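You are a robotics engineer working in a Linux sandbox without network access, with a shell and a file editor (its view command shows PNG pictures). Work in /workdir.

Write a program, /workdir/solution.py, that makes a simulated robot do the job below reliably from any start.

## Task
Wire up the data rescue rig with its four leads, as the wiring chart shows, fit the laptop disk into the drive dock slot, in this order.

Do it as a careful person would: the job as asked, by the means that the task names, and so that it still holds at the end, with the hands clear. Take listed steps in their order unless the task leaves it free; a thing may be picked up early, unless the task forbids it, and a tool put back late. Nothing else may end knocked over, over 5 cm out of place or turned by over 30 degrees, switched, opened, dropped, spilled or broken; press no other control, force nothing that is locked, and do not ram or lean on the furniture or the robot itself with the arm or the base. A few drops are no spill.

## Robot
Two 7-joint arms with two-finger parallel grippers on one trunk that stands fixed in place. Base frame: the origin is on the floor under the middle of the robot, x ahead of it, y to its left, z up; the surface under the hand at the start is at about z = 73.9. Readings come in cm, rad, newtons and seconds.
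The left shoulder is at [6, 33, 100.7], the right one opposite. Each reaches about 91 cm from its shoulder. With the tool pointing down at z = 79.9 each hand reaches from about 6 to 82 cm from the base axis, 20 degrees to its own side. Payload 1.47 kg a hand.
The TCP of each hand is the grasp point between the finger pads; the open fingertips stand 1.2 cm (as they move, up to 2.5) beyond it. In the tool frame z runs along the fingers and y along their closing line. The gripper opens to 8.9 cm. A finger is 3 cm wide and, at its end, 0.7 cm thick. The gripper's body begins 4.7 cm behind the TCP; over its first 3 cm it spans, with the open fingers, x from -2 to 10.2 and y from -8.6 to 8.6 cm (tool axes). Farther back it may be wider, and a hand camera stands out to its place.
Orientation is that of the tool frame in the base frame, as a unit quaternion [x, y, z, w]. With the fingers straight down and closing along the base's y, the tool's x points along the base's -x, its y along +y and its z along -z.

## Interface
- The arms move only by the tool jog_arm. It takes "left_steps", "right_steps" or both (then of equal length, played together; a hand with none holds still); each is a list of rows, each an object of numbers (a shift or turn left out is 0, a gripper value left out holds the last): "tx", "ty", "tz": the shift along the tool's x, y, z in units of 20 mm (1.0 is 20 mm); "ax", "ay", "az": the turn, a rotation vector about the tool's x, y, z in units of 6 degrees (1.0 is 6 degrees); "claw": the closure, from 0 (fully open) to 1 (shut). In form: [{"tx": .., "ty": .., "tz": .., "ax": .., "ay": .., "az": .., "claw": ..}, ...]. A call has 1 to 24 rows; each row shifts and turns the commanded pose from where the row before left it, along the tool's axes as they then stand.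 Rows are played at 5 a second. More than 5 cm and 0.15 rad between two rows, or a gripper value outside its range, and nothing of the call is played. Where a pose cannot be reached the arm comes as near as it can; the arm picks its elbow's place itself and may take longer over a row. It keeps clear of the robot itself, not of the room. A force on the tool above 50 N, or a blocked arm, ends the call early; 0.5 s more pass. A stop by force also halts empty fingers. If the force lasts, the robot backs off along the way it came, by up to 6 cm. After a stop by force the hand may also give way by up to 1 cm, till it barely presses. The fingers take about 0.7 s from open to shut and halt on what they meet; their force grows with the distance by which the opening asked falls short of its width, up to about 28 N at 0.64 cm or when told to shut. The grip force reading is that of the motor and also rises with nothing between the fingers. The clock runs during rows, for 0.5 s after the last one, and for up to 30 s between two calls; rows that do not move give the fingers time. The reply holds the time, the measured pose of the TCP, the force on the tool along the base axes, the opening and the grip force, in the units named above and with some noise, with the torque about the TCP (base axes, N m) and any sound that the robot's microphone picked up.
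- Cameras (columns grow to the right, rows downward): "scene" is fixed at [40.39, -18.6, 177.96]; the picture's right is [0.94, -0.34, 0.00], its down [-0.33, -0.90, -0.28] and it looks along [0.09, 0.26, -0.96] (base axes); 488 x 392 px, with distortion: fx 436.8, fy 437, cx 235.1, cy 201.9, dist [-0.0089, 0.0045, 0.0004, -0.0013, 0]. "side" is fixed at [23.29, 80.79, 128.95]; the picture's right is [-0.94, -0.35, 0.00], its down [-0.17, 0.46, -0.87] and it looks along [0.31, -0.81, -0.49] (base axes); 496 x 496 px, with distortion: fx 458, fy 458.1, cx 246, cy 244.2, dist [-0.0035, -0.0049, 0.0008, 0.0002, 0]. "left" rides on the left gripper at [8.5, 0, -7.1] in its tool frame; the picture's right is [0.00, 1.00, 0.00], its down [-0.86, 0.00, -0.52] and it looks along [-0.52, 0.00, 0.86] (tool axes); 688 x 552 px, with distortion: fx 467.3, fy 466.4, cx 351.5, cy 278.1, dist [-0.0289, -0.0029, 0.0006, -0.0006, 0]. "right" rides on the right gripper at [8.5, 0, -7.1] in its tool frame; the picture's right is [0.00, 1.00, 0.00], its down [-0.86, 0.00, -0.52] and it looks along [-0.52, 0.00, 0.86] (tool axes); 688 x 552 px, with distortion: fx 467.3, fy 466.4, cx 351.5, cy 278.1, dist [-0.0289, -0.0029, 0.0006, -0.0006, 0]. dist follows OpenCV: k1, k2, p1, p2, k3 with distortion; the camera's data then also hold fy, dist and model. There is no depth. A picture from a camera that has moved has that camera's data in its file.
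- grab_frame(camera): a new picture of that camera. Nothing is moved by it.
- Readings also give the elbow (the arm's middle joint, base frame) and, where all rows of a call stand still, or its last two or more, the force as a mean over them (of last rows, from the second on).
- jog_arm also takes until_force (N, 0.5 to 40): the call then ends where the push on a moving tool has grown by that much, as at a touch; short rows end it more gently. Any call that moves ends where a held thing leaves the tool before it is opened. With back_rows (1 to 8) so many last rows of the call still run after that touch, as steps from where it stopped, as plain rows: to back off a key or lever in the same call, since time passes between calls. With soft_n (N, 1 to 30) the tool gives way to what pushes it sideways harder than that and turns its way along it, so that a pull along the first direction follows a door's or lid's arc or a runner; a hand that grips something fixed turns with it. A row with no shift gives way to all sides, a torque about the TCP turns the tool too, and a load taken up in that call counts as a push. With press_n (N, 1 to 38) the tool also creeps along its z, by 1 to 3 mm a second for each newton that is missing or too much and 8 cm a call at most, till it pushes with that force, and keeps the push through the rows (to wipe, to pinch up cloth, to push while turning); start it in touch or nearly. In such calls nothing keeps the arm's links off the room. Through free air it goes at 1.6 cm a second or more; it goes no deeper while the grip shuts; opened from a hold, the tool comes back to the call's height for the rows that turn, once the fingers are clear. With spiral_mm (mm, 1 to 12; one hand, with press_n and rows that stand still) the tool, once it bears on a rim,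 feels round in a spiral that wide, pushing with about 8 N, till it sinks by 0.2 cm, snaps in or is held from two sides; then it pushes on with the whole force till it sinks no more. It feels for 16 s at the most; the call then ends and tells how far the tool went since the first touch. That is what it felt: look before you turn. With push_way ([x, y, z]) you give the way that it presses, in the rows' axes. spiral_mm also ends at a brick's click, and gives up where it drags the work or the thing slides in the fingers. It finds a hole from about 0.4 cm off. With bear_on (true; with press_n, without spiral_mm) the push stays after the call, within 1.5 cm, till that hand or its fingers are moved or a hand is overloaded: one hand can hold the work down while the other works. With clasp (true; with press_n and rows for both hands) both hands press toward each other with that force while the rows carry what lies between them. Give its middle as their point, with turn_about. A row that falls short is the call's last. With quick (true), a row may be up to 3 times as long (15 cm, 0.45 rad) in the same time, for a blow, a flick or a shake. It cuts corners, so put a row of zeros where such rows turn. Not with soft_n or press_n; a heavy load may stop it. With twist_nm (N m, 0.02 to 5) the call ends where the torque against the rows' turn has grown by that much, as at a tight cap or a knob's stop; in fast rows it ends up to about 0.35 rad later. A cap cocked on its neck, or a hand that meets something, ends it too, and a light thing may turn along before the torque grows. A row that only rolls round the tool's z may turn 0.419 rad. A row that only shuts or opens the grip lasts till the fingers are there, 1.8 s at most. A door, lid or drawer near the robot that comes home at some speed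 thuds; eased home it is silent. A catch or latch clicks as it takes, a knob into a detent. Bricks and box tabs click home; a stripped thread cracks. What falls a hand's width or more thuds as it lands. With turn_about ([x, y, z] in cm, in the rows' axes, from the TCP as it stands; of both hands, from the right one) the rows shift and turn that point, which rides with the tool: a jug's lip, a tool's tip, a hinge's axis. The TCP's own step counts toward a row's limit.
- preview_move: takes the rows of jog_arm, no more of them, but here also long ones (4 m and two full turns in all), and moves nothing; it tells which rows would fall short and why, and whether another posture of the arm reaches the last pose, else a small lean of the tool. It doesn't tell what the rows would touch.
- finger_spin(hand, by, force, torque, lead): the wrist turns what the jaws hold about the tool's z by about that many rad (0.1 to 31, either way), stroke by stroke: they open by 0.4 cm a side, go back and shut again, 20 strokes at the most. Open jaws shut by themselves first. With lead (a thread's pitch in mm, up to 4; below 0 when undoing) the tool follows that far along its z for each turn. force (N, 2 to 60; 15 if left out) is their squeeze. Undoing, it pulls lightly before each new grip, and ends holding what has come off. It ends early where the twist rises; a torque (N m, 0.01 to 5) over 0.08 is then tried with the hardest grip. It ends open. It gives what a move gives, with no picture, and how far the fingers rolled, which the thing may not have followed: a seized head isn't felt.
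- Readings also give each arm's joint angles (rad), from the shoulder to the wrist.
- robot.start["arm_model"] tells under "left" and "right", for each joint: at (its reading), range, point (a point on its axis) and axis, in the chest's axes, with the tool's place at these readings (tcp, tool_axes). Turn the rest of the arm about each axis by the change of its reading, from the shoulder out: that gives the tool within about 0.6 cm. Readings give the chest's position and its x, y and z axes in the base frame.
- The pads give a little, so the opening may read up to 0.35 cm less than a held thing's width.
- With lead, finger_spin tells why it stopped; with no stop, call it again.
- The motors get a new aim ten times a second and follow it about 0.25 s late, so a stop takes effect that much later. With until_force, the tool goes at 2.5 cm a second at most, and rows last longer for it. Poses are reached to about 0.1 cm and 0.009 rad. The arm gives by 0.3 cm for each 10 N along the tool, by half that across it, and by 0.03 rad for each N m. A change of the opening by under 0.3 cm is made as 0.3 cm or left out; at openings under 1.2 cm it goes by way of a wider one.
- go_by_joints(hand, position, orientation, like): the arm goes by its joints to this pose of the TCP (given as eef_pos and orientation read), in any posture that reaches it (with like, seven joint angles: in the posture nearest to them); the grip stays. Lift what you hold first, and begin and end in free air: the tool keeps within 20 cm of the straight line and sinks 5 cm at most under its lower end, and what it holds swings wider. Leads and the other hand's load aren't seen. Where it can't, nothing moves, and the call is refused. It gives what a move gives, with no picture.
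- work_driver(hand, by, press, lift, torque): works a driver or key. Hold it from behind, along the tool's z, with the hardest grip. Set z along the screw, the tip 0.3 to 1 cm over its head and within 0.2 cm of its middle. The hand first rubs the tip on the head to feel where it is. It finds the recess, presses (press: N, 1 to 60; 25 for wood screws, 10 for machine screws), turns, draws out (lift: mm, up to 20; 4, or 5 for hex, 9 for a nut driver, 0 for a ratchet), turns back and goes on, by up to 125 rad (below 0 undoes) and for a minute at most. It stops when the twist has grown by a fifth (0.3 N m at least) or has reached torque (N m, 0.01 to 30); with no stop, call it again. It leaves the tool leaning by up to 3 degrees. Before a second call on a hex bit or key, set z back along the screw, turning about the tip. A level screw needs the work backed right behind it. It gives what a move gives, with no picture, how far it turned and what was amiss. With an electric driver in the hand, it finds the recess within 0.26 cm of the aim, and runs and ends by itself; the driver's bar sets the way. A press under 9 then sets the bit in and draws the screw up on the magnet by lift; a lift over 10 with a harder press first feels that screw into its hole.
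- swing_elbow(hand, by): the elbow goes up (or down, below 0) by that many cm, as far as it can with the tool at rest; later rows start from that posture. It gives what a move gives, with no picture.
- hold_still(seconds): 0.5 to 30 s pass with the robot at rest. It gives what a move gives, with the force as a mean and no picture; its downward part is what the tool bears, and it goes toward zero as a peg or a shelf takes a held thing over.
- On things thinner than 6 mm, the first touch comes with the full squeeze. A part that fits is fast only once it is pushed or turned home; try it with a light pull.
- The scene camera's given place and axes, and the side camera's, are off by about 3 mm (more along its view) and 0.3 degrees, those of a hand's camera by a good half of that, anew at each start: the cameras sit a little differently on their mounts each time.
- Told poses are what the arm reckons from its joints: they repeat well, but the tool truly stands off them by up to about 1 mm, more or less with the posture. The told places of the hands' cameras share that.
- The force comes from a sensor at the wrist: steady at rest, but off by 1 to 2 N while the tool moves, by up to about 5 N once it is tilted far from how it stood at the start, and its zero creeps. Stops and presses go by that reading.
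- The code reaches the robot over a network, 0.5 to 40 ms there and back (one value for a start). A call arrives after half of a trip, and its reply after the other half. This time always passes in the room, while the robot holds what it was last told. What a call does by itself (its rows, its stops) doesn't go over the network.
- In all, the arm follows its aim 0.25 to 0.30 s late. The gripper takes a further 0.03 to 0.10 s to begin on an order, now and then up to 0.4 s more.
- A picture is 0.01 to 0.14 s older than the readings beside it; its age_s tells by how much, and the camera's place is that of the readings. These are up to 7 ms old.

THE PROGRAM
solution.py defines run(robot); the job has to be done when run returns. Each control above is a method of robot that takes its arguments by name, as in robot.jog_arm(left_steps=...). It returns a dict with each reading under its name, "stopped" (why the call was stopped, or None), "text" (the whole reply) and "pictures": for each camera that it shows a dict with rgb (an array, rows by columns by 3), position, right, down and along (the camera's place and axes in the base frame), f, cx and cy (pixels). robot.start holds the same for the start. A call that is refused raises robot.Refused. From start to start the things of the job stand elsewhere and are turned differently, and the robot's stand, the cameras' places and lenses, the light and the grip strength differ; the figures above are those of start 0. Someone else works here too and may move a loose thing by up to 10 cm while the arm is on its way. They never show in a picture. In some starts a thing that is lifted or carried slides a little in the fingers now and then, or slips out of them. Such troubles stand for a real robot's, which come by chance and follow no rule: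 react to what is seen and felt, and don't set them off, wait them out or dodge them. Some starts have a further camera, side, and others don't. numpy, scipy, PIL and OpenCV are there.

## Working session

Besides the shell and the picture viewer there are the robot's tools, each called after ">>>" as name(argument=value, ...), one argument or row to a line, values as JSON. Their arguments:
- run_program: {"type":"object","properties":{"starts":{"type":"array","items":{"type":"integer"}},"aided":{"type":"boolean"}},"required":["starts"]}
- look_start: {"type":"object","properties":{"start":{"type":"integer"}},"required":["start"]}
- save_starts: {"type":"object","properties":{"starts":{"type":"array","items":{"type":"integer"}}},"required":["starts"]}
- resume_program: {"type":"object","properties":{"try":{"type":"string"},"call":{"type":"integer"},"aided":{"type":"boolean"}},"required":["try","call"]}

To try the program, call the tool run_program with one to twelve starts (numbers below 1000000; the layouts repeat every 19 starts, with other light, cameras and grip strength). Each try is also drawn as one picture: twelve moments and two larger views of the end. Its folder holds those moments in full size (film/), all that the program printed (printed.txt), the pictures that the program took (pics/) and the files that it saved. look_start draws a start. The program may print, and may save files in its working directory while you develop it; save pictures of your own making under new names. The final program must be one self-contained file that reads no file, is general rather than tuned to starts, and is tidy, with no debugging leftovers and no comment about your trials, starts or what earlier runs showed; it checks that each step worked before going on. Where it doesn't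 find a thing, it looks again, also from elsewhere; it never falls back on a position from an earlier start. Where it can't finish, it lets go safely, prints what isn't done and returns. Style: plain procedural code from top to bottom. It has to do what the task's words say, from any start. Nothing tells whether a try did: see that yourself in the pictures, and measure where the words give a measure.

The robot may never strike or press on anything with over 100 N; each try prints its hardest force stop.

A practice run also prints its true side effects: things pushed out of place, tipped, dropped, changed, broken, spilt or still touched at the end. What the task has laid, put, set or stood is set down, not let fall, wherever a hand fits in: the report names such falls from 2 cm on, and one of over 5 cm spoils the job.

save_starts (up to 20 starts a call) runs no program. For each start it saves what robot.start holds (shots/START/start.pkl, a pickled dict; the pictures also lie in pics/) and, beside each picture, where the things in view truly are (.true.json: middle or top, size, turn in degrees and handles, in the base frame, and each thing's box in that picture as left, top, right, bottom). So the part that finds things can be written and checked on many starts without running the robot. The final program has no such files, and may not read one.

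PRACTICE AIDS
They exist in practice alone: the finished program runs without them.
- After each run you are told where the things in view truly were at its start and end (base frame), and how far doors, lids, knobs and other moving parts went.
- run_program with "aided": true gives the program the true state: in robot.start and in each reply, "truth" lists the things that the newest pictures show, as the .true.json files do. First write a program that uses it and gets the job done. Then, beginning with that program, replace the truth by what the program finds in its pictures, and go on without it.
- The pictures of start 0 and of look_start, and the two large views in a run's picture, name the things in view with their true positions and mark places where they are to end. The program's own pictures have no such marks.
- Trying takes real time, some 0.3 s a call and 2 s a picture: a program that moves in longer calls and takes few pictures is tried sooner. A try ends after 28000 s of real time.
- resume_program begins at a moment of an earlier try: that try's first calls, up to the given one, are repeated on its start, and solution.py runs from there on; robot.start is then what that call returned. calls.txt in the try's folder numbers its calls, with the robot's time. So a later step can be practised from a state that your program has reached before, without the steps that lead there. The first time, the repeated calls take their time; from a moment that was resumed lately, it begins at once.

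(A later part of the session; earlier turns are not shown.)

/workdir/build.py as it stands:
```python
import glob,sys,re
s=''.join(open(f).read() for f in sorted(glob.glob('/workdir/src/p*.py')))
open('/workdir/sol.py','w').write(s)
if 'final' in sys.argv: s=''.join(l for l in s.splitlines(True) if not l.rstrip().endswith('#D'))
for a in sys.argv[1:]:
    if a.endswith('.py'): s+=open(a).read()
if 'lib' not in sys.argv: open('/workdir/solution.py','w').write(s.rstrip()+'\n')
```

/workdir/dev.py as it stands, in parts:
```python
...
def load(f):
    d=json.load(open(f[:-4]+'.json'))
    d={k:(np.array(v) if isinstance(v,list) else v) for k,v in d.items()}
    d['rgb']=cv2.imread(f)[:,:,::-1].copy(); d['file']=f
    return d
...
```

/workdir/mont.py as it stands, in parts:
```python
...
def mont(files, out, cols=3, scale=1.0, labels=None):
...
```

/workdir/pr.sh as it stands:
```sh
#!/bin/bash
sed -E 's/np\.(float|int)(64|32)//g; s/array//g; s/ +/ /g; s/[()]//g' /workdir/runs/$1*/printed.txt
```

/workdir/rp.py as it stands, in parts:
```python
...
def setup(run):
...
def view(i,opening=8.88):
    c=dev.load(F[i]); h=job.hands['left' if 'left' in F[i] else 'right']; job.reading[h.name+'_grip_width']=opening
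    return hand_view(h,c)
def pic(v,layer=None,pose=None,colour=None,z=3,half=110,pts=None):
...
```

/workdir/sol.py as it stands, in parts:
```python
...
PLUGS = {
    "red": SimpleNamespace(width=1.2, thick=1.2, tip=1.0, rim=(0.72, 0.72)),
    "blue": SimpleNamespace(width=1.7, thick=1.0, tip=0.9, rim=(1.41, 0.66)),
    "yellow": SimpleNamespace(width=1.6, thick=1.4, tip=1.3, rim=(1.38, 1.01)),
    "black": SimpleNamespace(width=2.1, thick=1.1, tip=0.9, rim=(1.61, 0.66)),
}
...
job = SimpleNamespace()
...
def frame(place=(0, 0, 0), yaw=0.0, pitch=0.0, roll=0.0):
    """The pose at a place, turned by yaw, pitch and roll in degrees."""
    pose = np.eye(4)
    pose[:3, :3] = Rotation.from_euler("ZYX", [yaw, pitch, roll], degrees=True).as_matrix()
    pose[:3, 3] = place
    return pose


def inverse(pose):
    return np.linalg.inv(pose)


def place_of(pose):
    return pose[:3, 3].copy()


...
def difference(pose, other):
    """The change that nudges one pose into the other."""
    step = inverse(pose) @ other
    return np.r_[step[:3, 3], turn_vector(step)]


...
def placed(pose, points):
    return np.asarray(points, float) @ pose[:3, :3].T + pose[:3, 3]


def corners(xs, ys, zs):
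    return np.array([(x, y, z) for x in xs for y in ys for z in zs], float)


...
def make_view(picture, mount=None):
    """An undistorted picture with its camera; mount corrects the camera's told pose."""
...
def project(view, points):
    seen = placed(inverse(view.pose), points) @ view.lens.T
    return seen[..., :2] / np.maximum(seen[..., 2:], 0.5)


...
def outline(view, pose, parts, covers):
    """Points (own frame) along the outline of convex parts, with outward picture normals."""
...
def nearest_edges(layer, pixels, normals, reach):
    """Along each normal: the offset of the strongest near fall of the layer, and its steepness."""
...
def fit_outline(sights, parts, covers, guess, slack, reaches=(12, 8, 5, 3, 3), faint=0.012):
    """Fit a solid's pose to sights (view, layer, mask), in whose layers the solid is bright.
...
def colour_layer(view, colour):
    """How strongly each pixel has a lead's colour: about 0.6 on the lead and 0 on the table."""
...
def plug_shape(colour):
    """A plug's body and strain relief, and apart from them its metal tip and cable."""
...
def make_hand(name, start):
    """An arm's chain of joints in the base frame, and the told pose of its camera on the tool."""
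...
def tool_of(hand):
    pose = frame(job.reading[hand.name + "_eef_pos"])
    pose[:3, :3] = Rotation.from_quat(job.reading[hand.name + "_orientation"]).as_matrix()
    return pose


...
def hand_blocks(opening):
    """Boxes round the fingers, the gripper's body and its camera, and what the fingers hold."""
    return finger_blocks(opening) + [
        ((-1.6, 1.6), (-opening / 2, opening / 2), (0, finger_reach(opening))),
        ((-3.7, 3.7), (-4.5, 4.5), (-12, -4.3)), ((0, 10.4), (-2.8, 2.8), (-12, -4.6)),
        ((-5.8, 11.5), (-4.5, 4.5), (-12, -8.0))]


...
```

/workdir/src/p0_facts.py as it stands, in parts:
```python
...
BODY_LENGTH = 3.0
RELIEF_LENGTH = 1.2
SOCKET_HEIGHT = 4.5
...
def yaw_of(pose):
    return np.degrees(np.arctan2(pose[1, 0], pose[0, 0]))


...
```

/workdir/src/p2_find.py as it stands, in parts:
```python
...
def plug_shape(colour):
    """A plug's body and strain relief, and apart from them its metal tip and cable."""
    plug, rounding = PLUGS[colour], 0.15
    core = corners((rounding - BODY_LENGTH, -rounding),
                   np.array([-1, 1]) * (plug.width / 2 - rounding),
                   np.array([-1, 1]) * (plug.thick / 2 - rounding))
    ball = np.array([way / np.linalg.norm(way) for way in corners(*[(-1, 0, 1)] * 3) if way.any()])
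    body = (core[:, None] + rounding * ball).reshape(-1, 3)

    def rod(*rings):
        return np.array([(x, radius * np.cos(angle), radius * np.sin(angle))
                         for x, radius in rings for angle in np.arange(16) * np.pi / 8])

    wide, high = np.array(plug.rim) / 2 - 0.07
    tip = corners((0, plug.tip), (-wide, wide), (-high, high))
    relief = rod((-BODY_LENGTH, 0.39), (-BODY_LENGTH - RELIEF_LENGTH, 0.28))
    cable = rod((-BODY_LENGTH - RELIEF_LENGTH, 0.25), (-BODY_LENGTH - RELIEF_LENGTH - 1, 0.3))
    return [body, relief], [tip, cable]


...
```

```bash
cd /workdir && ls runs runs/008*/ runs/008*/film | head -60; ./pr.sh 008 | head -70; cat show.py mock.py
```

```text
runs:
002_start0
003_start0
004_start0
005_start0
006_start0
007_start1
008_start1

runs/008_start1/:
calls.txt
film
film.png
pics
printed.txt
solution.py

runs/008_start1/film:
00_0s.png
01_34s.png
02_59s.png
03_95s.png
04_138s.png
05_174s.png
06_242s.png
07_303s.png
08_422s.png
09_577s.png
10_641s.png
11_738s.png
mount right [0.05 0.11 0.03] 0.9
mount left [ 0.05 -0. 0.11] 0.91
DRIVE DOCK [58.7 1.59 73.76] -2.3 0.89
POWER UNIT [59.34 15.54 73.77] -2.3 0.83
RESCUE COMPUTER [ 58.11 -18.96 73.7 ] -2.5 0.79
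BACKUP SERVER [ 57.27 -38.36 73.7 ] -2.5 0.87
SMALL MONITOR [ 56.75 -53.36 73.55] -2.4 0.84
disk [54.49 26.58 76.1 ] [55.52 27.46 74.39] 64.4 0.79
 found red [[-11.49, 9.41], -12, 1.52, [-12.81, 4.48], -14, 1.51]
 found blue [[-5.44, -4.11], -37, 1.66, [-8.4 , -8.18], -37, 1.64]
 found yellow [[-13.47, -26.25], -2, 1.75, [-13.49, -31.34], -3, 1.35]
 found black [[-12.96, -45.73], 23, 1.83, [-17.34, -36.74], 24, 1.32]
59 MOVE red 'POWER UNIT', '12 V OUT'
 again [ 0.25 -0.14 -1.36] 1.54 free [ 0.3 -0.01 -0.79 -0.46 -0.46 -0.28] 1.0
 again [-0.11 -0.02 0.1 ] 1.56 free [ 0.23 -0.03 -0.73 -1.06 0.22 -0.46] 0.98
 grasp right -1 0.2, 0, 0, 0, 1.5, 0, 6.0 False 4.9
 again [ 0.08 0.03 -0.17] 1.45 free [ 0.24 -0.02 -0.58 -1.21 -0.02 -0.46] 0.99
 gripped above 0.13 excess 0.00 27.7
 held [ 0.28 0. -0.49 -0. 1.48 -0.24] 0.98 1.2
 found red [[-10.19, 9.34], -10, 1.61, [-12.81, 4.44], -14, 1.53]
106 MOVE red 'POWER UNIT', '12 V OUT'
 again [ 0.02 -0.02 -0.3 ] 1.67 free [ 0.32 -0.04 -0.78 -0.87 -1.05 -0.55] 1.0
 grasp left -1 1.2, 0, 0, 0, 1.5, 0, 6.0 False 4.6
 again [0.03 0.06 0.62] 1.42 free [ 0.41 -0.1 -0.74 -0.62 -0.73 -1.26] 1.0
 gripped above 0.09 excess 0.00 27.9
 held [ 0.47 -0. -0.65 0. -0.31 0.22] 0.94 1.2
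 found red [[-10.05, 9.2 ], -11, 1.62, [-12.74, 4.47], -14, 1.54]
135 MOVE red 'POWER UNIT', '12 V OUT'
 again [ 0.01 -0.1 -0.49] 1.66 free [ 0.29 -0.04 -0.75 -1.37 -1.08 -0.6 ] 1.0
 grasp left -1 1.2, 0, 0, 0, 1.5, 0, 5.8 False 4.6
 again [-0.01 0.05 0.35] 1.44 free [ 0.35 -0.06 -0.7 -0.56 0.4 -0.96] 1.0
 gripped above 0.08 excess 0.00 28.1
 held [ 0.36 0.01 -0.57 0. -0.01 0.38] 0.93 1.2
 found red [[-10.14, 9.02], -11, 1.62, [-12.8 , 4.46], -14, 1.54]
163 MOVE red 'POWER UNIT', '12 V OUT'
 again [ 0.02 -0.05 -0.59] 1.65 free [ 0.35 -0.03 -0.77 -1.2 -4.05 -0.59] 1.0
 grasp left -1 1.2, 0, 0, 0, 1.5, 0, 5.9 False 4.6
 again [0.01 0. 0.4 ] 1.41 free [ 0.34 -0.08 -0.7 -0.6 0.93 -1.07] 1.0
 gripped above 0.10 excess 0.00 27.8
 held [ 0.23 -0.03 -0.46 -0. 3.59 -0.27] 0.74 1.2
 found red [[-10.13, 8.91], -12, 1.59, [-12.82, 4.49], -14, 1.56]
191 MOVE red 'POWER UNIT', '12 V OUT'
 again [ 0.04 -0.11 -0.88] 1.64 free [ 0.34 -0.03 -0.77 -1.71 -3.47 -0.42] 1.0
 grasp left -1 1.2, 0, 0, 0, 1.5, 0, 5.8 False 4.7
 again [0. 0.04 0.71] 1.36 free [ 0.38 -0.08 -0.71 -0.61 -0.33 -1.09] 1.0
 gripped above 0.09 excess 0.00 27.8
 held [ 0.43 0. -0.58 -0. 0.54 0.35] 0.96 1.2
 found red [[-12.79, 4.44], -13, 1.56, [-8.23, 9.73], -12, 1.51]
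220 MOVE red 'POWER UNIT', '12 V OUT'
 again [ 0. -0.11 -1.29] 1.58 free [ 0.31 -0.03 -0.75 -1.97 -1.88 -0.62] 1.0
 again [ 0.04 -0.02 -0.42] 1.59 free [ 0.2 0.01 -0.74 0.52 -2.71 0.24] 0.99
 posture [ 0.44 -0.01 0.04 2.45 -0.08 0.54 -2.83] [ 0.98 -0.01 -0.5 2.44 -0.09 0.54 -2.82]
 grasp left -1 3.2, 10, 0, 0, 1.5, 0, 7.9 False 5.6
 again [0.46 0. 0.66] 1.39 free [ 0.19 -0.05 -0.61 -0.5 0.3 -0.75] 1.0
 gripped above 0.14 excess 0.00 28.2
 held [ 0.54 0. -0.46 0. 2.74 -0.24] 0.88 1.2
 found red [[-12.76, 4.45], -13, 1.59, [-8.28, 9.48], -13, 1.46]
269 MOVE red 'POWER UNIT', '12 V OUT'
 posture [-0.07 -0.01 0.58 2.14 0.04 1.1 -2.8 ] [ 0.44 -0.01 0.07 2.13 0.04 1.1 -2.79]
 again [ 0.02 -0.11 -1.17] 1.5 free [ 0.29 -0.03 -0.72 -1.15 -1.82 -0.59] 1.0
 grasp left -1 1.2, 0, 0, 0, 1.5, 0, 4.3 False 4.8
 again [-0. 0.03 0.87] 1.29 free [ 0.36 -0.1 -0.71 -0.99 0.41 -1.35] 1.0
 gripped above 0.09 excess 0.00 27.9
 held [ 0.38 0.01 -0.57 -0. 0.28 0.46] 0.96 1.2
 found red [[-12.78, 4.48], -13, 1.55, [-8.26, 9.35], -13, 1.41]
298 MOVE red 'POWER UNIT', '12 V OUT'
 again [ 0.03 -0.17 -1.76] 1.56 free [ 0.29 -0.01 -0.73 -1.12 -1.24 -0.22] 1.0
 grasp left -1 1.2, 0, 0, 0, 1.5, 0, 4.2 False 4.9
 again [-0. -0.05 -1.05] 1.25 free [ 0.35 0.05 -0.7 -0.87 0.34 0.77] 1.0
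 gripped above 0.07 excess 0.00 27.7
import sys
from dev import *
P=[c for c in pics(sys.argv[1]) if not c['file'].split('/')[-1].startswith('000')]
sel=eval(sys.argv[2]); crop=eval(sys.argv[3]) if len(sys.argv)>3 else (0,552,0,688); cols=int(sys.argv[4]) if len(sys.argv)>4 else 3; sc=float(sys.argv[5]) if len(sys.argv)>5 else 1
mont([(up(P[i]) if P[i]['rgb'].shape[1]==688 else P[i]['rgb'][:,:,::-1])[crop[0]:crop[1],crop[2]:crop[3]] for i in sel],'v/a.png',cols,sc,labels=[f"{i}:{P[i]['file'].split('/')[-1][:5]}" for i in sel])
# crude offline robot: kinematics only, pictures are the start's; catches coding errors
import sol,pickle,numpy as np,time,dev
from sol import *
np.set_printoptions(precision=2, suppress=True, linewidth=200)
d=pickle.load(open('shots/0/start.pkl','rb')); R=pickle.load(open('v/R.pkl','rb'))
for i in (0,7,9,18):
    d=pickle.load(open(f'shots/{i}/start.pkl','rb'))
    vars(job).update(reading=d,fitted={},views=[],shifts=Counter()); job.table,job.devices,job.disk=R[i]; job.stand=job.disk; job.rig=job.devices['DRIVE DOCK']
    job.hands={n:make_hand(n,d) for n in ('right','left')}
    job.views=[hand_view(h,d['pictures'][n]) for n,h in job.hands.items()]
    loose={c:find_plugs(c) for c in CHART}
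    p,s,b=next_move(loose,Counter()); print(p.colour,s,b)
    for c in CHART:
        for p,s in zip(loose[c],sorted(CHART[c],key=lambda s:-lane_of(s))):
            t=time.time(); p.mates=[o for o in loose[c] if o is not p]; spot=free_spot(p,p.sight[0],b); g=plan_grasp(p,lead_points(p.sight[0],p),socket_pose(s),spot)
            print('  ',c,on_rig(place_of(spot)),g.hand.name,g.sign,g.style,g.square,round(g.cost,1),round(time.time()-t,1))
```

View /workdir/v/a.png

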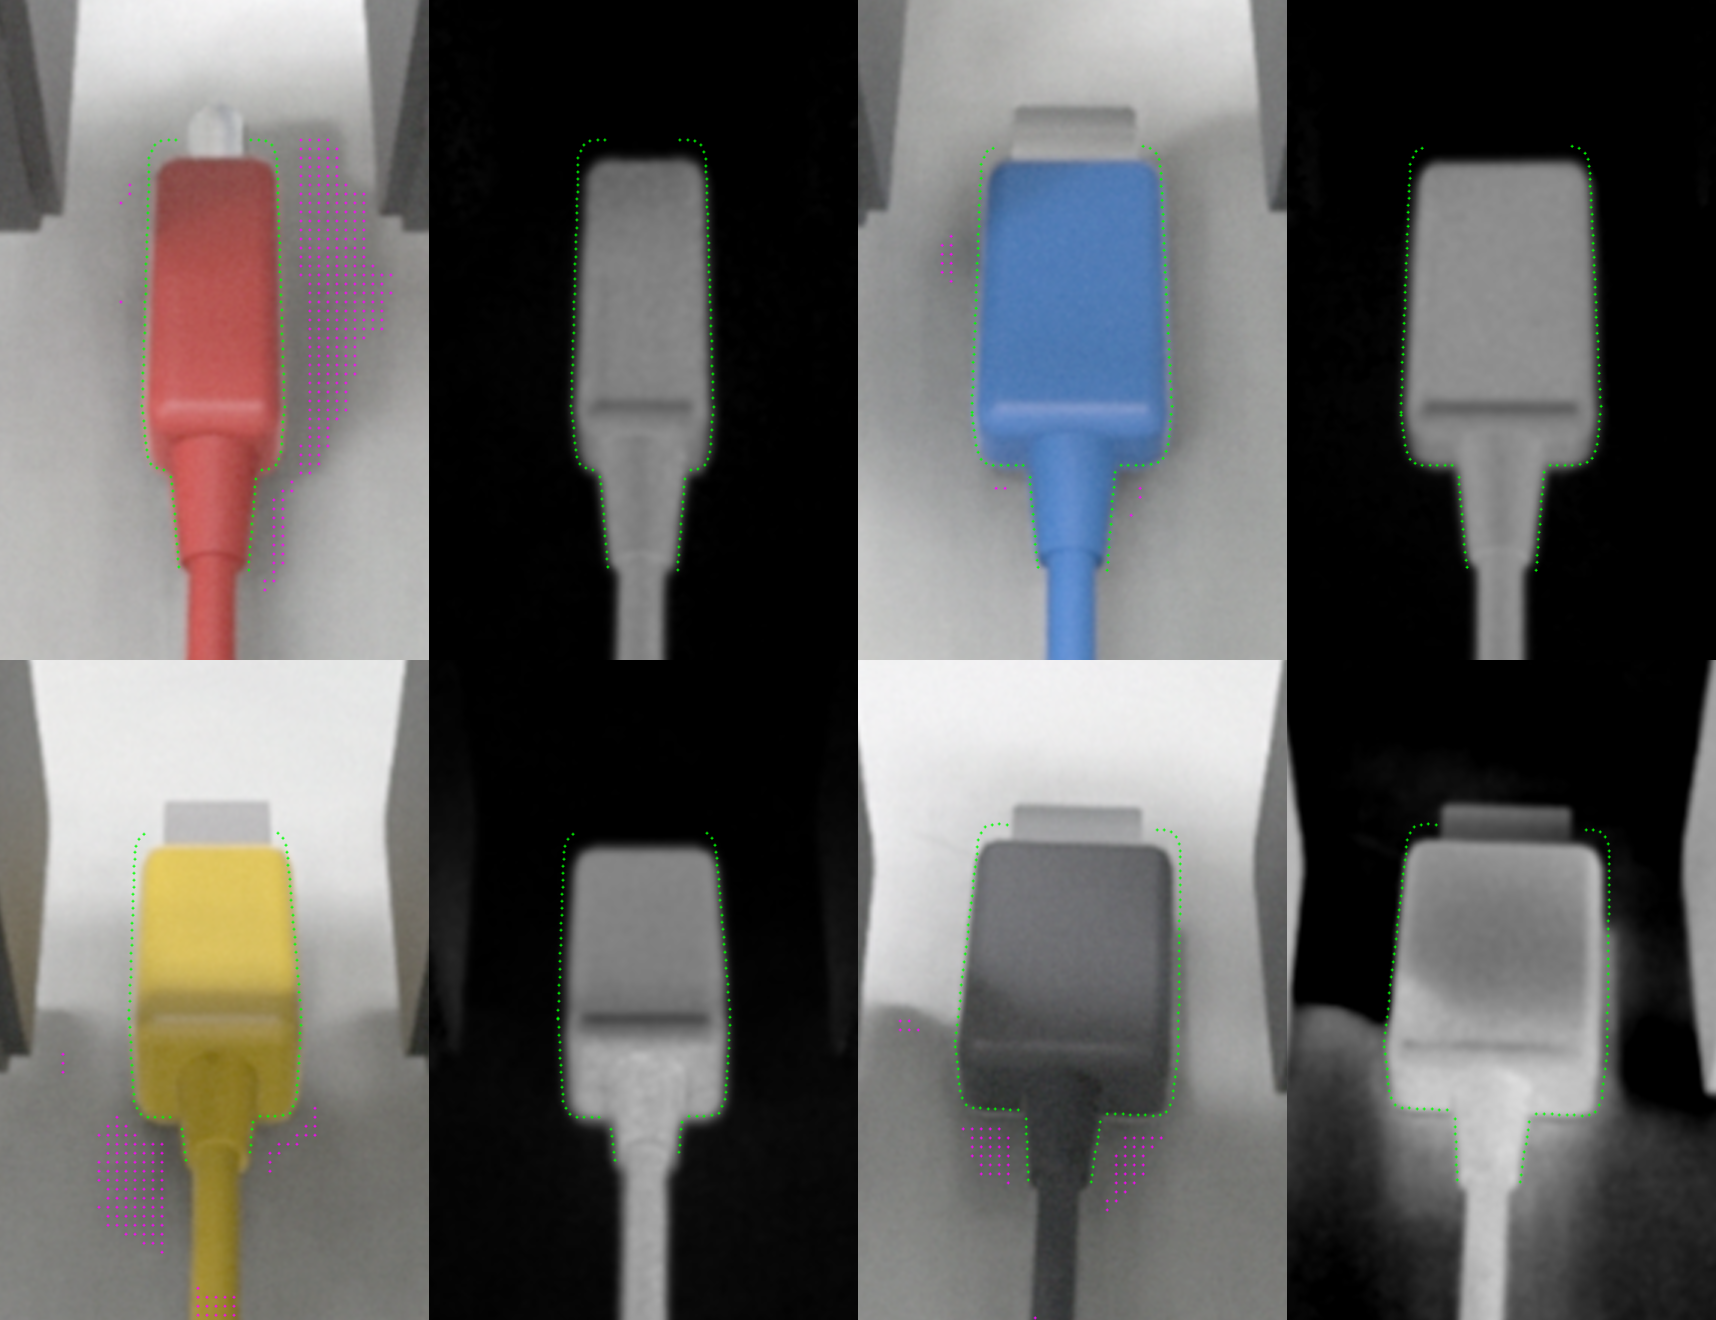

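View /workdir/start0/pics/000_scene.png

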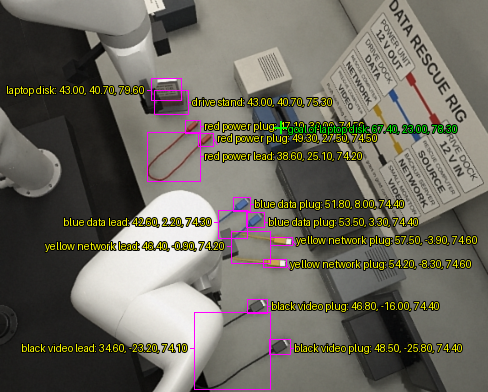

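```bash
cd /workdir && ./pr.sh 008 | sed -n 70,200p | cut -c1-170; ls runs/008*/pics | grep png | sort -n | tr '\n' ' '
```

```text
 gripped above 0.07 excess 0.00 27.7
 held [ 0.34 0.01 -0.55 -0. 0.89 0.45] 0.93 1.2
 found red [[-12.75, 4.45], -13, 1.56, [-8.31, 9.15], -15, 1.51]
327 MOVE red 'POWER UNIT', '12 V OUT'
 again [ 0.05 -0.09 -0.74] 1.57 free [ 0.3 -0.03 -0.78 -1.11 -1.39 -0.5 ] 1.0
 grasp left -1 1.2, 0, 0, 0, 1.5, 0, 4.2 False 4.9
 again [-0.02 -0.12 -1.56] 1.29 free [ 0.36 0.06 -0.74 -0.97 1.33 0.95] 1.0
 gripped above 0.08 excess 0.00 28.0
 held [ 0.36 -0. -0.59 0. 1.03 0.15] 0.97 1.2
 found red [[-8.27, 8.88], -15, 1.57, [-12.77, 4.43], -14, 1.56]
357 MOVE red 'POWER UNIT', '12 V OUT'
 again [ 0.01 -0.08 -0.91] 1.59 free [ 0.31 -0.03 -0.77 -1.07 -2.15 -0.49] 1.0
 grasp left -1 1.2, 0, 0, 0, 1.5, 0, 4.2 False 4.9
 again [-0. -0.1 -1.64] 1.33 free [ 0.33 0.07 -0.71 -0.17 1.76 1.07] 1.0
 gripped above 0.07 excess 0.00 27.6
 held [ 0.44 -0.01 -0.6 0. -0.18 0.05] 0.93 1.2
 found red [[-12.74, 4.43], -14, 1.56, [-8.41, 8.61], -17, 1.54]
387 MOVE red 'POWER UNIT', '12 V OUT'
 again [ 0.05 -0.1 -1.12] 1.68 free [ 0.32 -0.02 -0.79 -0.8 -1.81 -0.38] 1.0
 grasp left -1 2.0, 0, 0, 0, 1.5, 3, 4.8 True 4.3
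 again [-0. -0.11 -1.36] 1.37 free [ 0.45 0.07 -0.71 0.15 -1.47 1.22] 1.0
 gripped above 0.10 excess 0.00 27.9
 held [ 0.38 0.01 -0.51 0. -2.91 0.38] 0.95 1.2
 held [ 0.59 -0.01 -0.72 0. 0.47 0.07] 1.0 1.2
 held [ 0.61 -0.01 -0.73 0. -0.24 0.08] 0.99 1.2
 socket [0.03 0.01] 0.96
0.76:0 0.67:3 0.59:7 0.57:14 0.27:13 0.21:17 -0.19:14 snap [-14.1 0.6 0.6]
 found red [[-11.79, 2.55], -62, 1.42]
426 MOVE red 'DRIVE DOCK', '12 V IN'
 again [ 0.32 -0.11 -3.05] 1.54 free [ 0.31 0.01 -0.79 0.25 0.18 -0.12] 1.0
 again [ 0.12 0. -0.54] 1.53 free [ 0.36 0.03 -0.71 0.51 2.02 0.43] 1.0
 grasp right -1 2.5, 10, 0, 0, 0.7, 0, 6.4 True 1.4
 again [-0.07 0.07 1.52] 1.03 free [ 0.51 -0.06 -0.58 0.37 0.02 -0.87] 1.0
 gripped above 0.18 excess 0.00 28.2
 held [-0.02 0.02 -0.16 0. 2.76 -0. ] 0.79 1.2
 held [ 0.29 0.01 -0.3 0. 0.95 0.09] 0.83 1.2
 held [ 0.33 0.01 -0.32 0. 0.1 0.02] 0.91 1.2
 socket [ 0.33 -0.09] 0.95
0.75:0 0.59:4 0.50:7 0.34:11 0.32:12 0.22:16 0.17:18 -0.24:17 snap [-16.9 0.6 0.3]
472 MOVE blue 'RESCUE COMPUTER', 'SOURCE'
 again [ 0.2 -0.02 -1.18] 1.75 free [ 0.27 0.01 -0.62 0.08 1.52 -0.02] 1.0
 again [-0.05 -0.03 -0.01] 1.75 free [ 0.2 0. -0.59 -0.04 2.02 -0.08] 1.0
 grasp right -1 0.2, 0, 0, 0, 1.5, 0, 2.9 False 4.9
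 again [0.06 0. 0.08] 1.7 free [ 0.17 -0.01 -0.46 -0.6 2.24 -0.25] 0.99
 gripped above 0.11 excess -0.02 28.1
 held [ 0.22 0. -0.41 -0. 2.3 0.05] 0.94 1.68
 found blue [[-7.81, -9.4 ], -12, 1.67, [-5.11, -3.87], -17, 1.61]
501 MOVE blue 'RESCUE COMPUTER', 'SOURCE'
 again [-0.02 -0.02 -0.25] 1.73 free [ 0.27 -0.02 -0.63 -0.88 1.92 -0.37] 1.0
 again [-0.02 -0.02 -0.23] 1.76 free [ 0.21 0. -0.6 -0.74 1.3 -0. ] 1.0
 grasp right -1 2.0, 0, 0, -18, 1.5, 0, 3.4 False 5.8
 again [0.02 0.02 0.87] 1.64 free [ 0.16 -0.14 -0.39 0.4 2.74 -1.23] 0.96
 gripped above 0.07 excess -1.70 22.5
Note: the fingers missed a blue plug
 found blue [[ -7.97, -10.88], -21, 1.68, [-5.12, -3.89], -17, 1.61]
527 MOVE blue 'RESCUE COMPUTER', 'SOURCE'
 again [-0.04 -0.02 -0.61] 1.75 free [ 0.26 0. -0.64 0.2 0.71 -0.1 ] 1.0
 again [-0.02 -0.04 -0.07] 1.77 free [ 0.16 -0.01 -0.56 -0.15 1.2 -0.11] 1.0
 grasp right -1 2.0, 0, 0, -18, 1.5, 0, 2.8 False 5.8
 again [0.09 0.04 0.95] 1.67 free [ 0.16 -0.14 -0.38 0.24 2.88 -1.25] 0.96
 gripped above 0.08 excess -1.70 23.0
Note: the fingers missed a blue plug
 found blue [[ -8.26, -11.84], -24, 1.59, [-5.13, -3.89], -17, 1.56]
553 MOVE black 'SMALL MONITOR', 'VIDEO'
 again [-0.64 -0.03 2.83] 1.58 free [ 0.01 -0.04 -0.01 -2.83 -0.81 -0.79] 0.74
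 grasp right 1 2.0, 0, 0, 0, 1.5, 0, 8.7 True 0.1
 again [ 0.84 -0.07 -2.51] 1.59 free [ 0.24 0.02 -0.42 0.36 2.06 0.1 ] 1.0
Note: a black plug moved under the hand
 found black [[-12.94, -45.75], 23, 1.86, [-17.36, -36.78], 24, 1.32]
575 MOVE black 'SMALL MONITOR', 'VIDEO'
 again [-0.73 0. 2.56] 1.53 free [ 0.08 -0.02 -0.18 -3.33 -3.33 -0.42] 0.7
 grasp right 1 2.0, 0, 0, 0, 1.5, 0, 8.7 True 0.1
 again [ 0.92 -0.09 -2.67] 1.47 free [ 0.24 0.05 -0.43 0.04 1.92 0.45] 1.0
Note: a black plug moved under the hand
 found black [[-12.91, -45.73], 24, 1.83, [-17.29, -36.74], 24, 1.35]
590 MOVE yellow 'RESCUE COMPUTER', 'NETWORK'
 again [ 0.21 -0.18 -0.6 ] 1.58 free [ 0.4 0.04 -0.69 0.69 -5.68 0.73] 0.96
 again [0.02 0.04 0.52] 1.45 free [ 0.02 0.02 -0.34 0.57 -5.16 0.34] 0.96
 grasp right -1 2.5, 10, 0, 0, 1.5, 1, 9.0 True 2.5
 again [0.55 0.07 1.9 ] 1.47 free [ 0.13 -0.08 -0.68 0.5 8.63 -1.58] 0.87
Note: a yellow plug moved under the hand
 found yellow [[-13.3 , -31.36], -1, 1.73, [-13.4 , -26.29], 0, 1.58]
636 MOVE yellow 'RESCUE COMPUTER', 'NETWORK'
 again [ 0.1 -0.13 -2.64] 1.71 free [ 0.38 0.03 -0.69 0.44 -4.05 0.3 ] 0.99
 again [0.08 0.02 0.69] 1.55 free [ 0.02 0. -0.32 0.45 -5.6 0.12] 0.97
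 grasp right -1 2.5, 10, 0, 0, 1.5, 1, 9.0 True 2.5
 again [0.5 0.11 1.88] 1.44 free [ 0.06 -0.1 -0.63 0.41 4.15 -1.84] 0.89
Note: a yellow plug moved under the hand
 found yellow [[-13.24, -31.36], -1, 1.71, [-13.4 , -26.33], 0, 1.53]
673 MOVE blue 'DRIVE DOCK', 'DATA'
 again [-0.03 -0.02 0.08] 1.7 free [ 0.22 -0.01 -0.59 -0.49 2.39 -0.23] 0.97
 again [-0.02 -0.01 -0.19] 1.71 free [ 0.12 0.01 -0.49 0.44 0.54 0.02] 1.0
 grasp right -1 2.5, 10, 0, 18, 1.5, 0, 3.3 False 7.0
 again [0.12 0.05 0.44] 1.37 free [ 0.32 0.1 -0.48 1.19 2.74 0.13] 0.96
 gripped above 0.13 excess -1.70 23.1
Note: the fingers missed a blue plug
 found blue [[-4.71, -2.37], -10, 1.62, [ -8.28, -11.9 ], -25, 1.61]
 disk again [-0.14 -0.01 0.15 0. 0. -0.47] 0.8
 held disk [ 0.1 0.34 0.04 2.69 -0.08 3.54] 0.71
 held disk [-0.02 0.34 -0.01 2.73 0.34 3.62] 0.72
 held disk [ 0.02 0.32 -0.01 2.56 -0.01 3.3 ] 0.72
 disk down [ 0.06 -0.08 0.07] [ 0.2 0.1 -0.2]
 disk down [ 0.07 -0.09 0.07] [-4.2 3.2 8.2] 0001], [-0.0002, 0.0001, 1.0]]
000_left.png 000_right.png 000_scene.png 000_side.png 006_right.png 009_left.png 014_left.png 016_left.png 022_right.png 029_right.png 033_right.png 039_left.png 041_left.png 044_left.png 051_right.png 062_right.png 066_right.png 069_right.png 075_right.png 089_left.png 095_left.png 098_left.png 103_left.png 116_left.png 122_left.png 125_left.png 130_left.png 143_left.png 148_left.png 151_left.png 156_left.png 168_left.png 174_left.png 176_left.png 182_left.png 194_left.png 199_left.png 205_left.png 219_left.png 225_left.png 237_left.png 243_left.png 245_left.png 250_left.png 262_left.png 268_left.png 270_left.png 275_left.png 287_left.png 294_left.png 297_left.png 302_left.png 313_left.png 321_left.png 323_left.png 328_left.png 340_left.png 346_left.png 348_left.png 354_left.png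 358_left.png 360_left.png 379_left.png 386_right.png 391_right.png 395_right.png 400_right.png 403_right.png 405_right.png 426_right.png 430_right.png 432_right.png 437_right.png 448_right.png 452_right.png 456_right.png 461_right.png 470_right.png 474_right.png 478_right.png 483_right.png 492_right.png 498_right.png 500_right.png 505_right.png 511_right.png 513_right.png 518_right.png 524_right.png 532_right.png 543_right.png 549_right.png 554_right.png 561_right.png 572_right.png 578_right.png 585_right.png 589_right.png 595_right.png 603_right.png 607_left.png 611_left.png 613_left.png 616_left.png 
```

```bash
cd /workdir && cat > t2.py <<'E'
from rp import *
from scipy.optimize import least_squares
F=setup('008'); job.table=73.8
N={int(f.split('/')[-1][:3]):i for i,f in enumerate(F)}
T={'red':((46.6,11.6),-14,[62,66,69]),'blue':((49.2,-5.6),-38,[426,430,432]),'yellow':((43.4,-24.2),-2,[543,549,554]),'black':((43.0,-44.1),24,[498,500,511,513])}
def shape(colour,r,dl,dw,dt,r0=.39,r1=.28,rl=1.2):
    plug=PLUGS[colour]
    core=corners((r-3+dl,-r-dl),np.array([-1,1])*(plug.width/2-r-dw),np.array([-1,1])*(plug.thick/2-r-dt))
    ball=np.array([w/np.linalg.norm(w) for w in corners(*[(-2,-1,0,1,2)]*3) if abs(w).max()==2])
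    rod=lambda *rings:np.array([(x,a*np.cos(t),a*np.sin(t)) for x,a in rings for t in np.arange(16)*np.pi/8])
    return [(core[:,None]+r*ball).reshape(-1,3),rod((-3+dl,r0),(-3-rl,r1))],plug_shape(colour)[1]
ims=[]
for c,(p,y,ks) in T.items():
    P=frame((*p,73.8+PLUGS[c].thick/2),y)@frame(((3-PLUGS[c].tip)/2,0,0))
    V=[view(N[k],PLUGS[c].width+1.5) for k in ks]; S=[(v,colour_layer(v,c),v.open) for v in V]
    print(c,[np.round(placed(inverse(P),place_of(v.pose)),1) for v in V])
    out=[]
    for r,d,dw in product((.1,.15,.2,.25,.3),(0,.05,.1,.15),(0,.03,.06)):
        sh=shape(c,r,d,dw,dw,.42,.3)
        Q,s=fit_outline(S,*sh,P,[.5,.5,0,0,0.05,.2],reaches=(9,5,3))
        e=[]
        for v,L,m in S:
            pts,n=outline(v,Q,sh[0][:1],sh[0][1:]+sh[1]); px=project(v,placed(Q,pts)); e+=list(nearest_edges(L,px,n,8)[0])
        out.append((np.minimum(np.abs(e),4).mean(),r,d,dw,Q,sh))
    out.sort(key=lambda o:o[0])
    for o in out[:4]: print('  ',np.round(o[:4],2),difference(P,o[4])*[1,1,1,57,57,57])
    o=out[0]; import rp; rp.plug_shape=lambda c:o[5]
    ims+=[pic(V[0],None,o[4],c),pic(V[-1],None,o[4],c)]
mont(ims,'v/a.png',4)
E
python build.py lib; python t2.py
```

```text
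red [array([-10.3,  -0.2,  15.2]), array([-9.3, -0. , 15.1]), array([-8.4, -0.1, 10.8])]
   [0.5  0.25 0.   0.03] [ 0.09 -0.03  0.    0.    0.21 -0.16]
   [0.52 0.3  0.   0.03] [ 0.12 -0.03  0.    0.   -0.09 -0.14]
   [0.53 0.25 0.05 0.03] [ 0.12 -0.03  0.    0.   -0.55 -0.13]
   [0.54 0.2  0.05 0.03] [ 0.1  -0.03  0.    0.   -0.41 -0.1 ]
blue [array([-10.9,  -0.1,  15.1]), array([-9.4, -0. , 15.1]), array([-8.4, -0.1, 10.8])]
   [0.41 0.25 0.   0.03] [ 0.07 -0.04  0.    0.    0.85 -0.44]
   [0.42 0.25 0.05 0.03] [ 0.05 -0.04  0.    0.   -0.3  -0.44]
   [0.43 0.2  0.05 0.03] [ 0.07 -0.04  0.   -0.   -0.28 -0.35]
   [0.44 0.2  0.1  0.03] [ 0.05 -0.04  0.    0.   -1.16 -0.4 ]
yellow [array([-12.5,  -0. ,   9.2]), array([-13.7,  -7.7,  30.9]), array([-10.9,  -0.3,  15. ])]
   [0.34 0.1  0.1  0.06] [-0.03 -0.03  0.   -0.    2.24  0.27]
   [0.34 0.1  0.15 0.06] [-0.05 -0.02  0.    0.    1.7   0.27]
   [0.35 0.15 0.05 0.06] [-0.02 -0.02  0.    0.    2.55  0.31]
   [0.35 0.2  0.   0.06] [-0.01 -0.02  0.    0.    2.63  0.33]
black [array([-10.4,   0.3,  15.1]), array([-11. ,  -0.3,  10.8]), array([-10.4,   0.2,  15.1]), array([-11.1,  -0.3,  10.8])]
   [0.51 0.25 0.   0.03] [ 0.06  0.02  0.   -0.    0.85 -0.55]
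   [0.52 0.2  0.05 0.03] [ 0.06  0.02  0.    0.   -0.03 -0.52]
   [0.56 0.2  0.1  0.03] [ 0.08  0.01  0.   -0.   -2.01 -0.55]
   [0.57 0.15 0.1  0.03] [ 0.08  0.02  0.   -0.   -1.32 -0.54]
```

View /workdir/v/a.png

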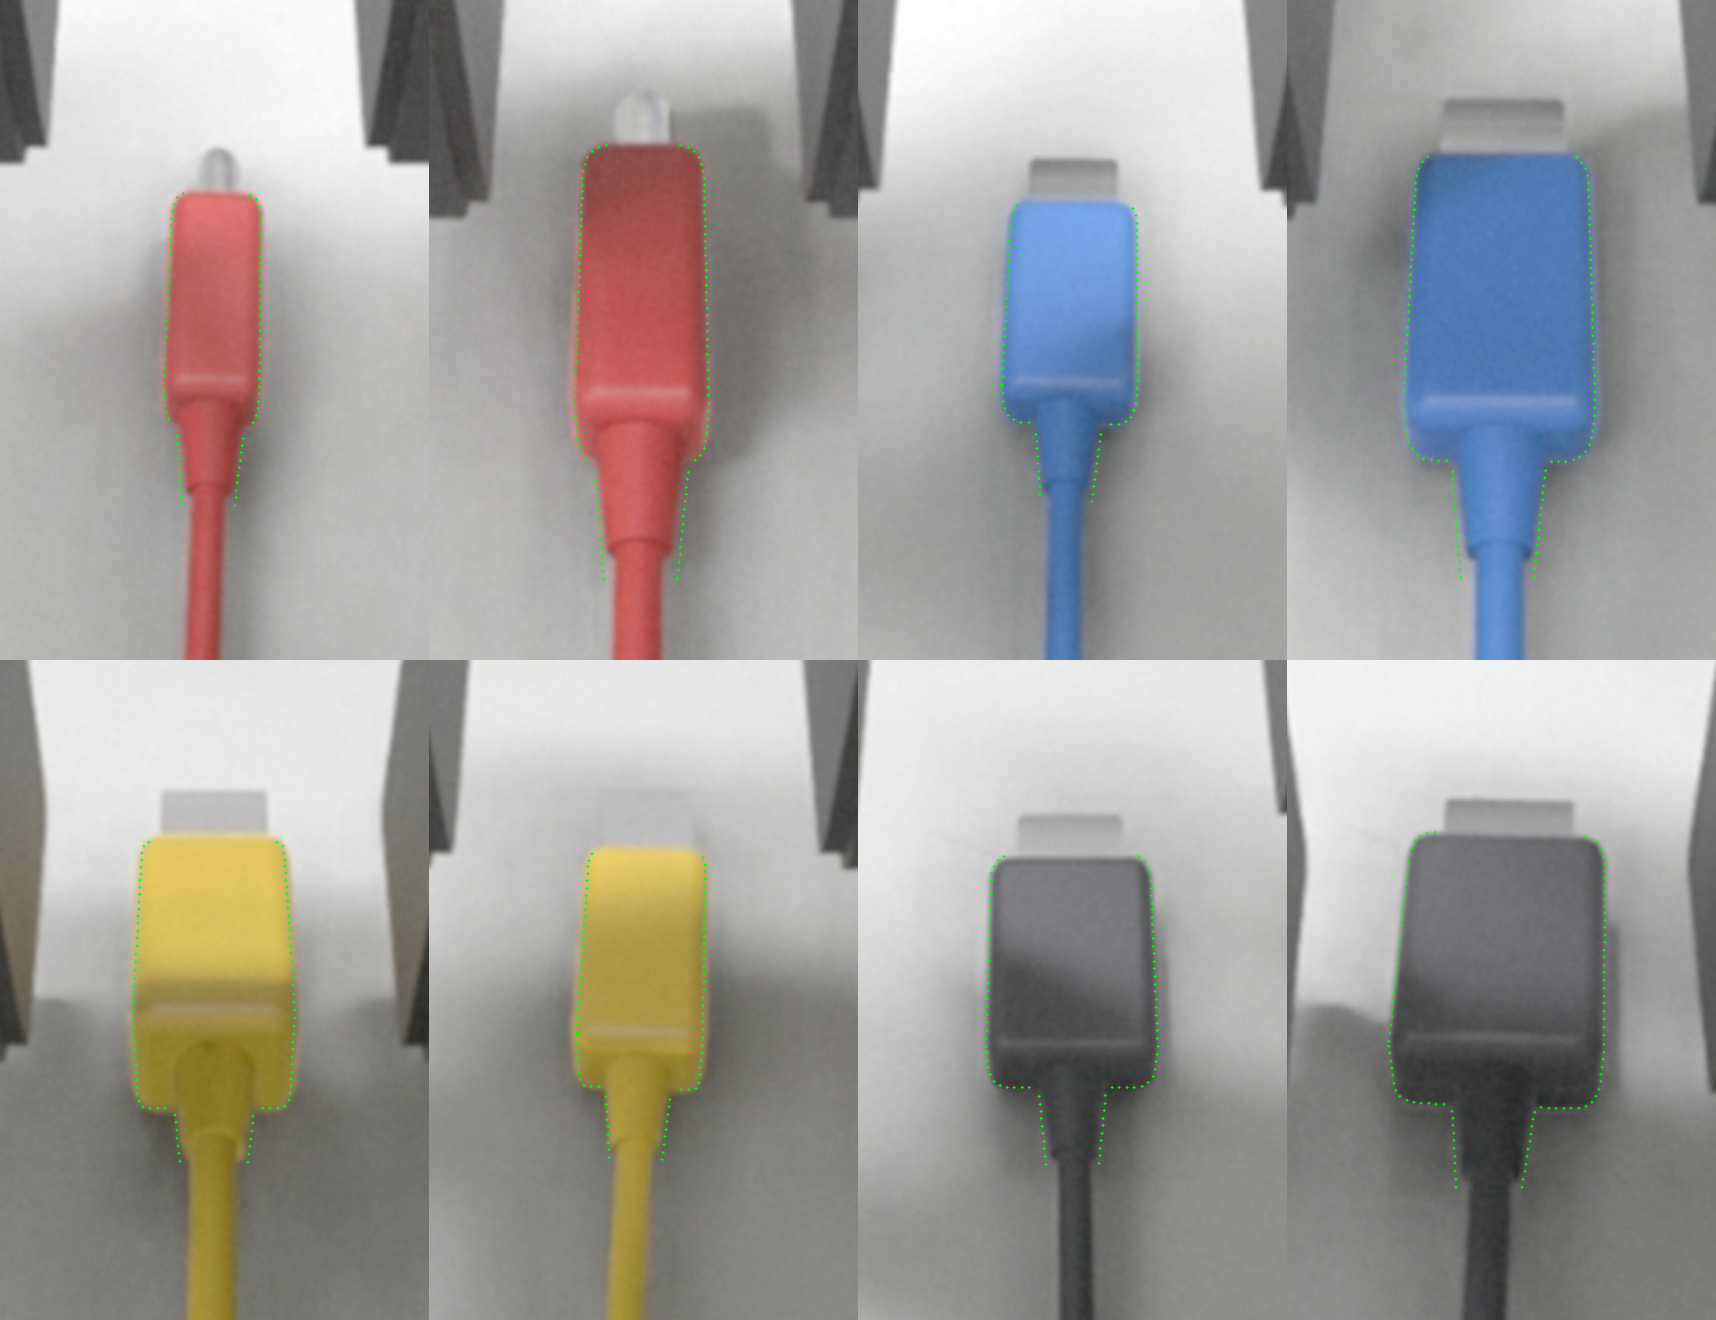

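```bash
cd /workdir && python - <<'E'
import re
p='src/p2_find.py'; s=open(p).read()
old=s[s.index('    plug, rounding = PLUGS[colour], 0.15'):s.index('    def rod(*rings)')]
new='''    plug, rounding, inset = PLUGS[colour], 0.22, 0.255
    core = corners((inset - BODY_LENGTH, -inset), np.array([-1, 1]) * (plug.width / 2 - inset),
                   np.array([-1, 1]) * (plug.thick / 2 - inset))
    ball = np.array([way / np.linalg.norm(way) for way in corners(*[(-1, 0, 1)] * 3) if way.any()])
    body = (core[:, None] + rounding * ball).reshape(-1, 3)

'''
s=s.replace(old,new).replace('(-BODY_LENGTH, 0.39), (-BODY_LENGTH - RELIEF_LENGTH, 0.28)','(-BODY_LENGTH, 0.38), (-BODY_LENGTH - RELIEF_LENGTH, 0.27)')
open(p,'w').write(s)
p='src/p0_facts.py'; s=open(p).read(); s=s.replace('RELIEF_LENGTH = 1.2','RELIEF_LENGTH = 1.0'); open(p,'w').write(s)
E
python build.py lib; cat > t3.py <<'E'
from rp import *
R=pickle.load(open('v/R.pkl','rb')); ims=[]
for i in range(20):
    d=pickle.load(open(f'shots/{i}/start.pkl','rb')); job.reading=d
    if 'side' not in d['pictures']: continue
    v=make_view(d['pictures']['side']); h=make_hand('left',d); T=tool_of(h)
    e=placed(inverse(T),place_of(v.pose))
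    if len(ims)>=4 or abs(e[0])>18: continue
    z=5; im=cv2.resize(np.asarray(d['pictures']['side']['rgb'])[:,:,::-1],None,fx=z,fy=z,interpolation=cv2.INTER_CUBIC)
    for b in hand_blocks(8.9)[-3:]:
        c=corners(*b); px=(project(v,placed(T,c))+.5)*z
        for a in range(8):
            for k in (1,2,4):
                if not a&k: cv2.line(im,tuple(px[a].astype(int)),tuple(px[a+k].astype(int)),(0,255,0),1)
    c=project(v,placed(T,(3,0,-6)))*z; ims.append(cv2.getRectSubPix(im,(900,800),tuple(map(float,c)))); print(i,e)
mont(ims,'v/a.png',2,.8)
ims=[]
for i in (9,18,0):
    d=pickle.load(open(f'shots/{i}/start.pkl','rb')); ims.append(np.asarray(d['pictures']['left']['rgb'])[::-1,::-1,::-1].copy())
    t,D,K=R[i]; print(i,placed(inverse(D['POWER UNIT']),place_of(K)),yaw_of(K)-yaw_of(D['POWER UNIT']))
mont(ims,'v/b.png',3,.8)
for i in range(19):
    t,D,K=R[i]; print(i,placed(inverse(D['POWER UNIT']),place_of(K))[:2],round(yaw_of(K)-yaw_of(D['POWER UNIT'])),end='; ')
E
python t3.py
```

```text
0 [ 16.09  56.27 -17.91]
4 [ 15.18  66.84 -11.76]
13 [ 13.99  53.02 -11.94]
9 [-22.39   3.04   0.7 ] 90.0
18 [-16.34   5.5    0.7 ] 53.0
0 [-18.69   4.12   0.7 ] 75.0
0 [-18.69   4.12] 75; 1 [-4.21 11.88] 66; 2 [-6.99  8.23] 115; 3 [-6.14 13.46] 118; 4 [-17.67  10.3 ] 61; 5 [-22.19   4.92] 72; 6 [-19.1    9.09] 102; 7 [-16.35   8.7 ] 119; 8 [-13.19   8.28] 109; 9 [-22.39   3.04] 90; 10 [-14.09  11.14] 120; 11 [-9.28  8.2 ] 91; 12 [-5.23 13.06] 101; 13 [-12.24   4.09] 81; 14 [-18.14   7.1 ] 92; 15 [-11.5   5.5] 66; 16 [-9.05 10.11] 76; 17 [-12.51   9.39] 103; 18 [-16.34   5.5 ] 53; 
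```

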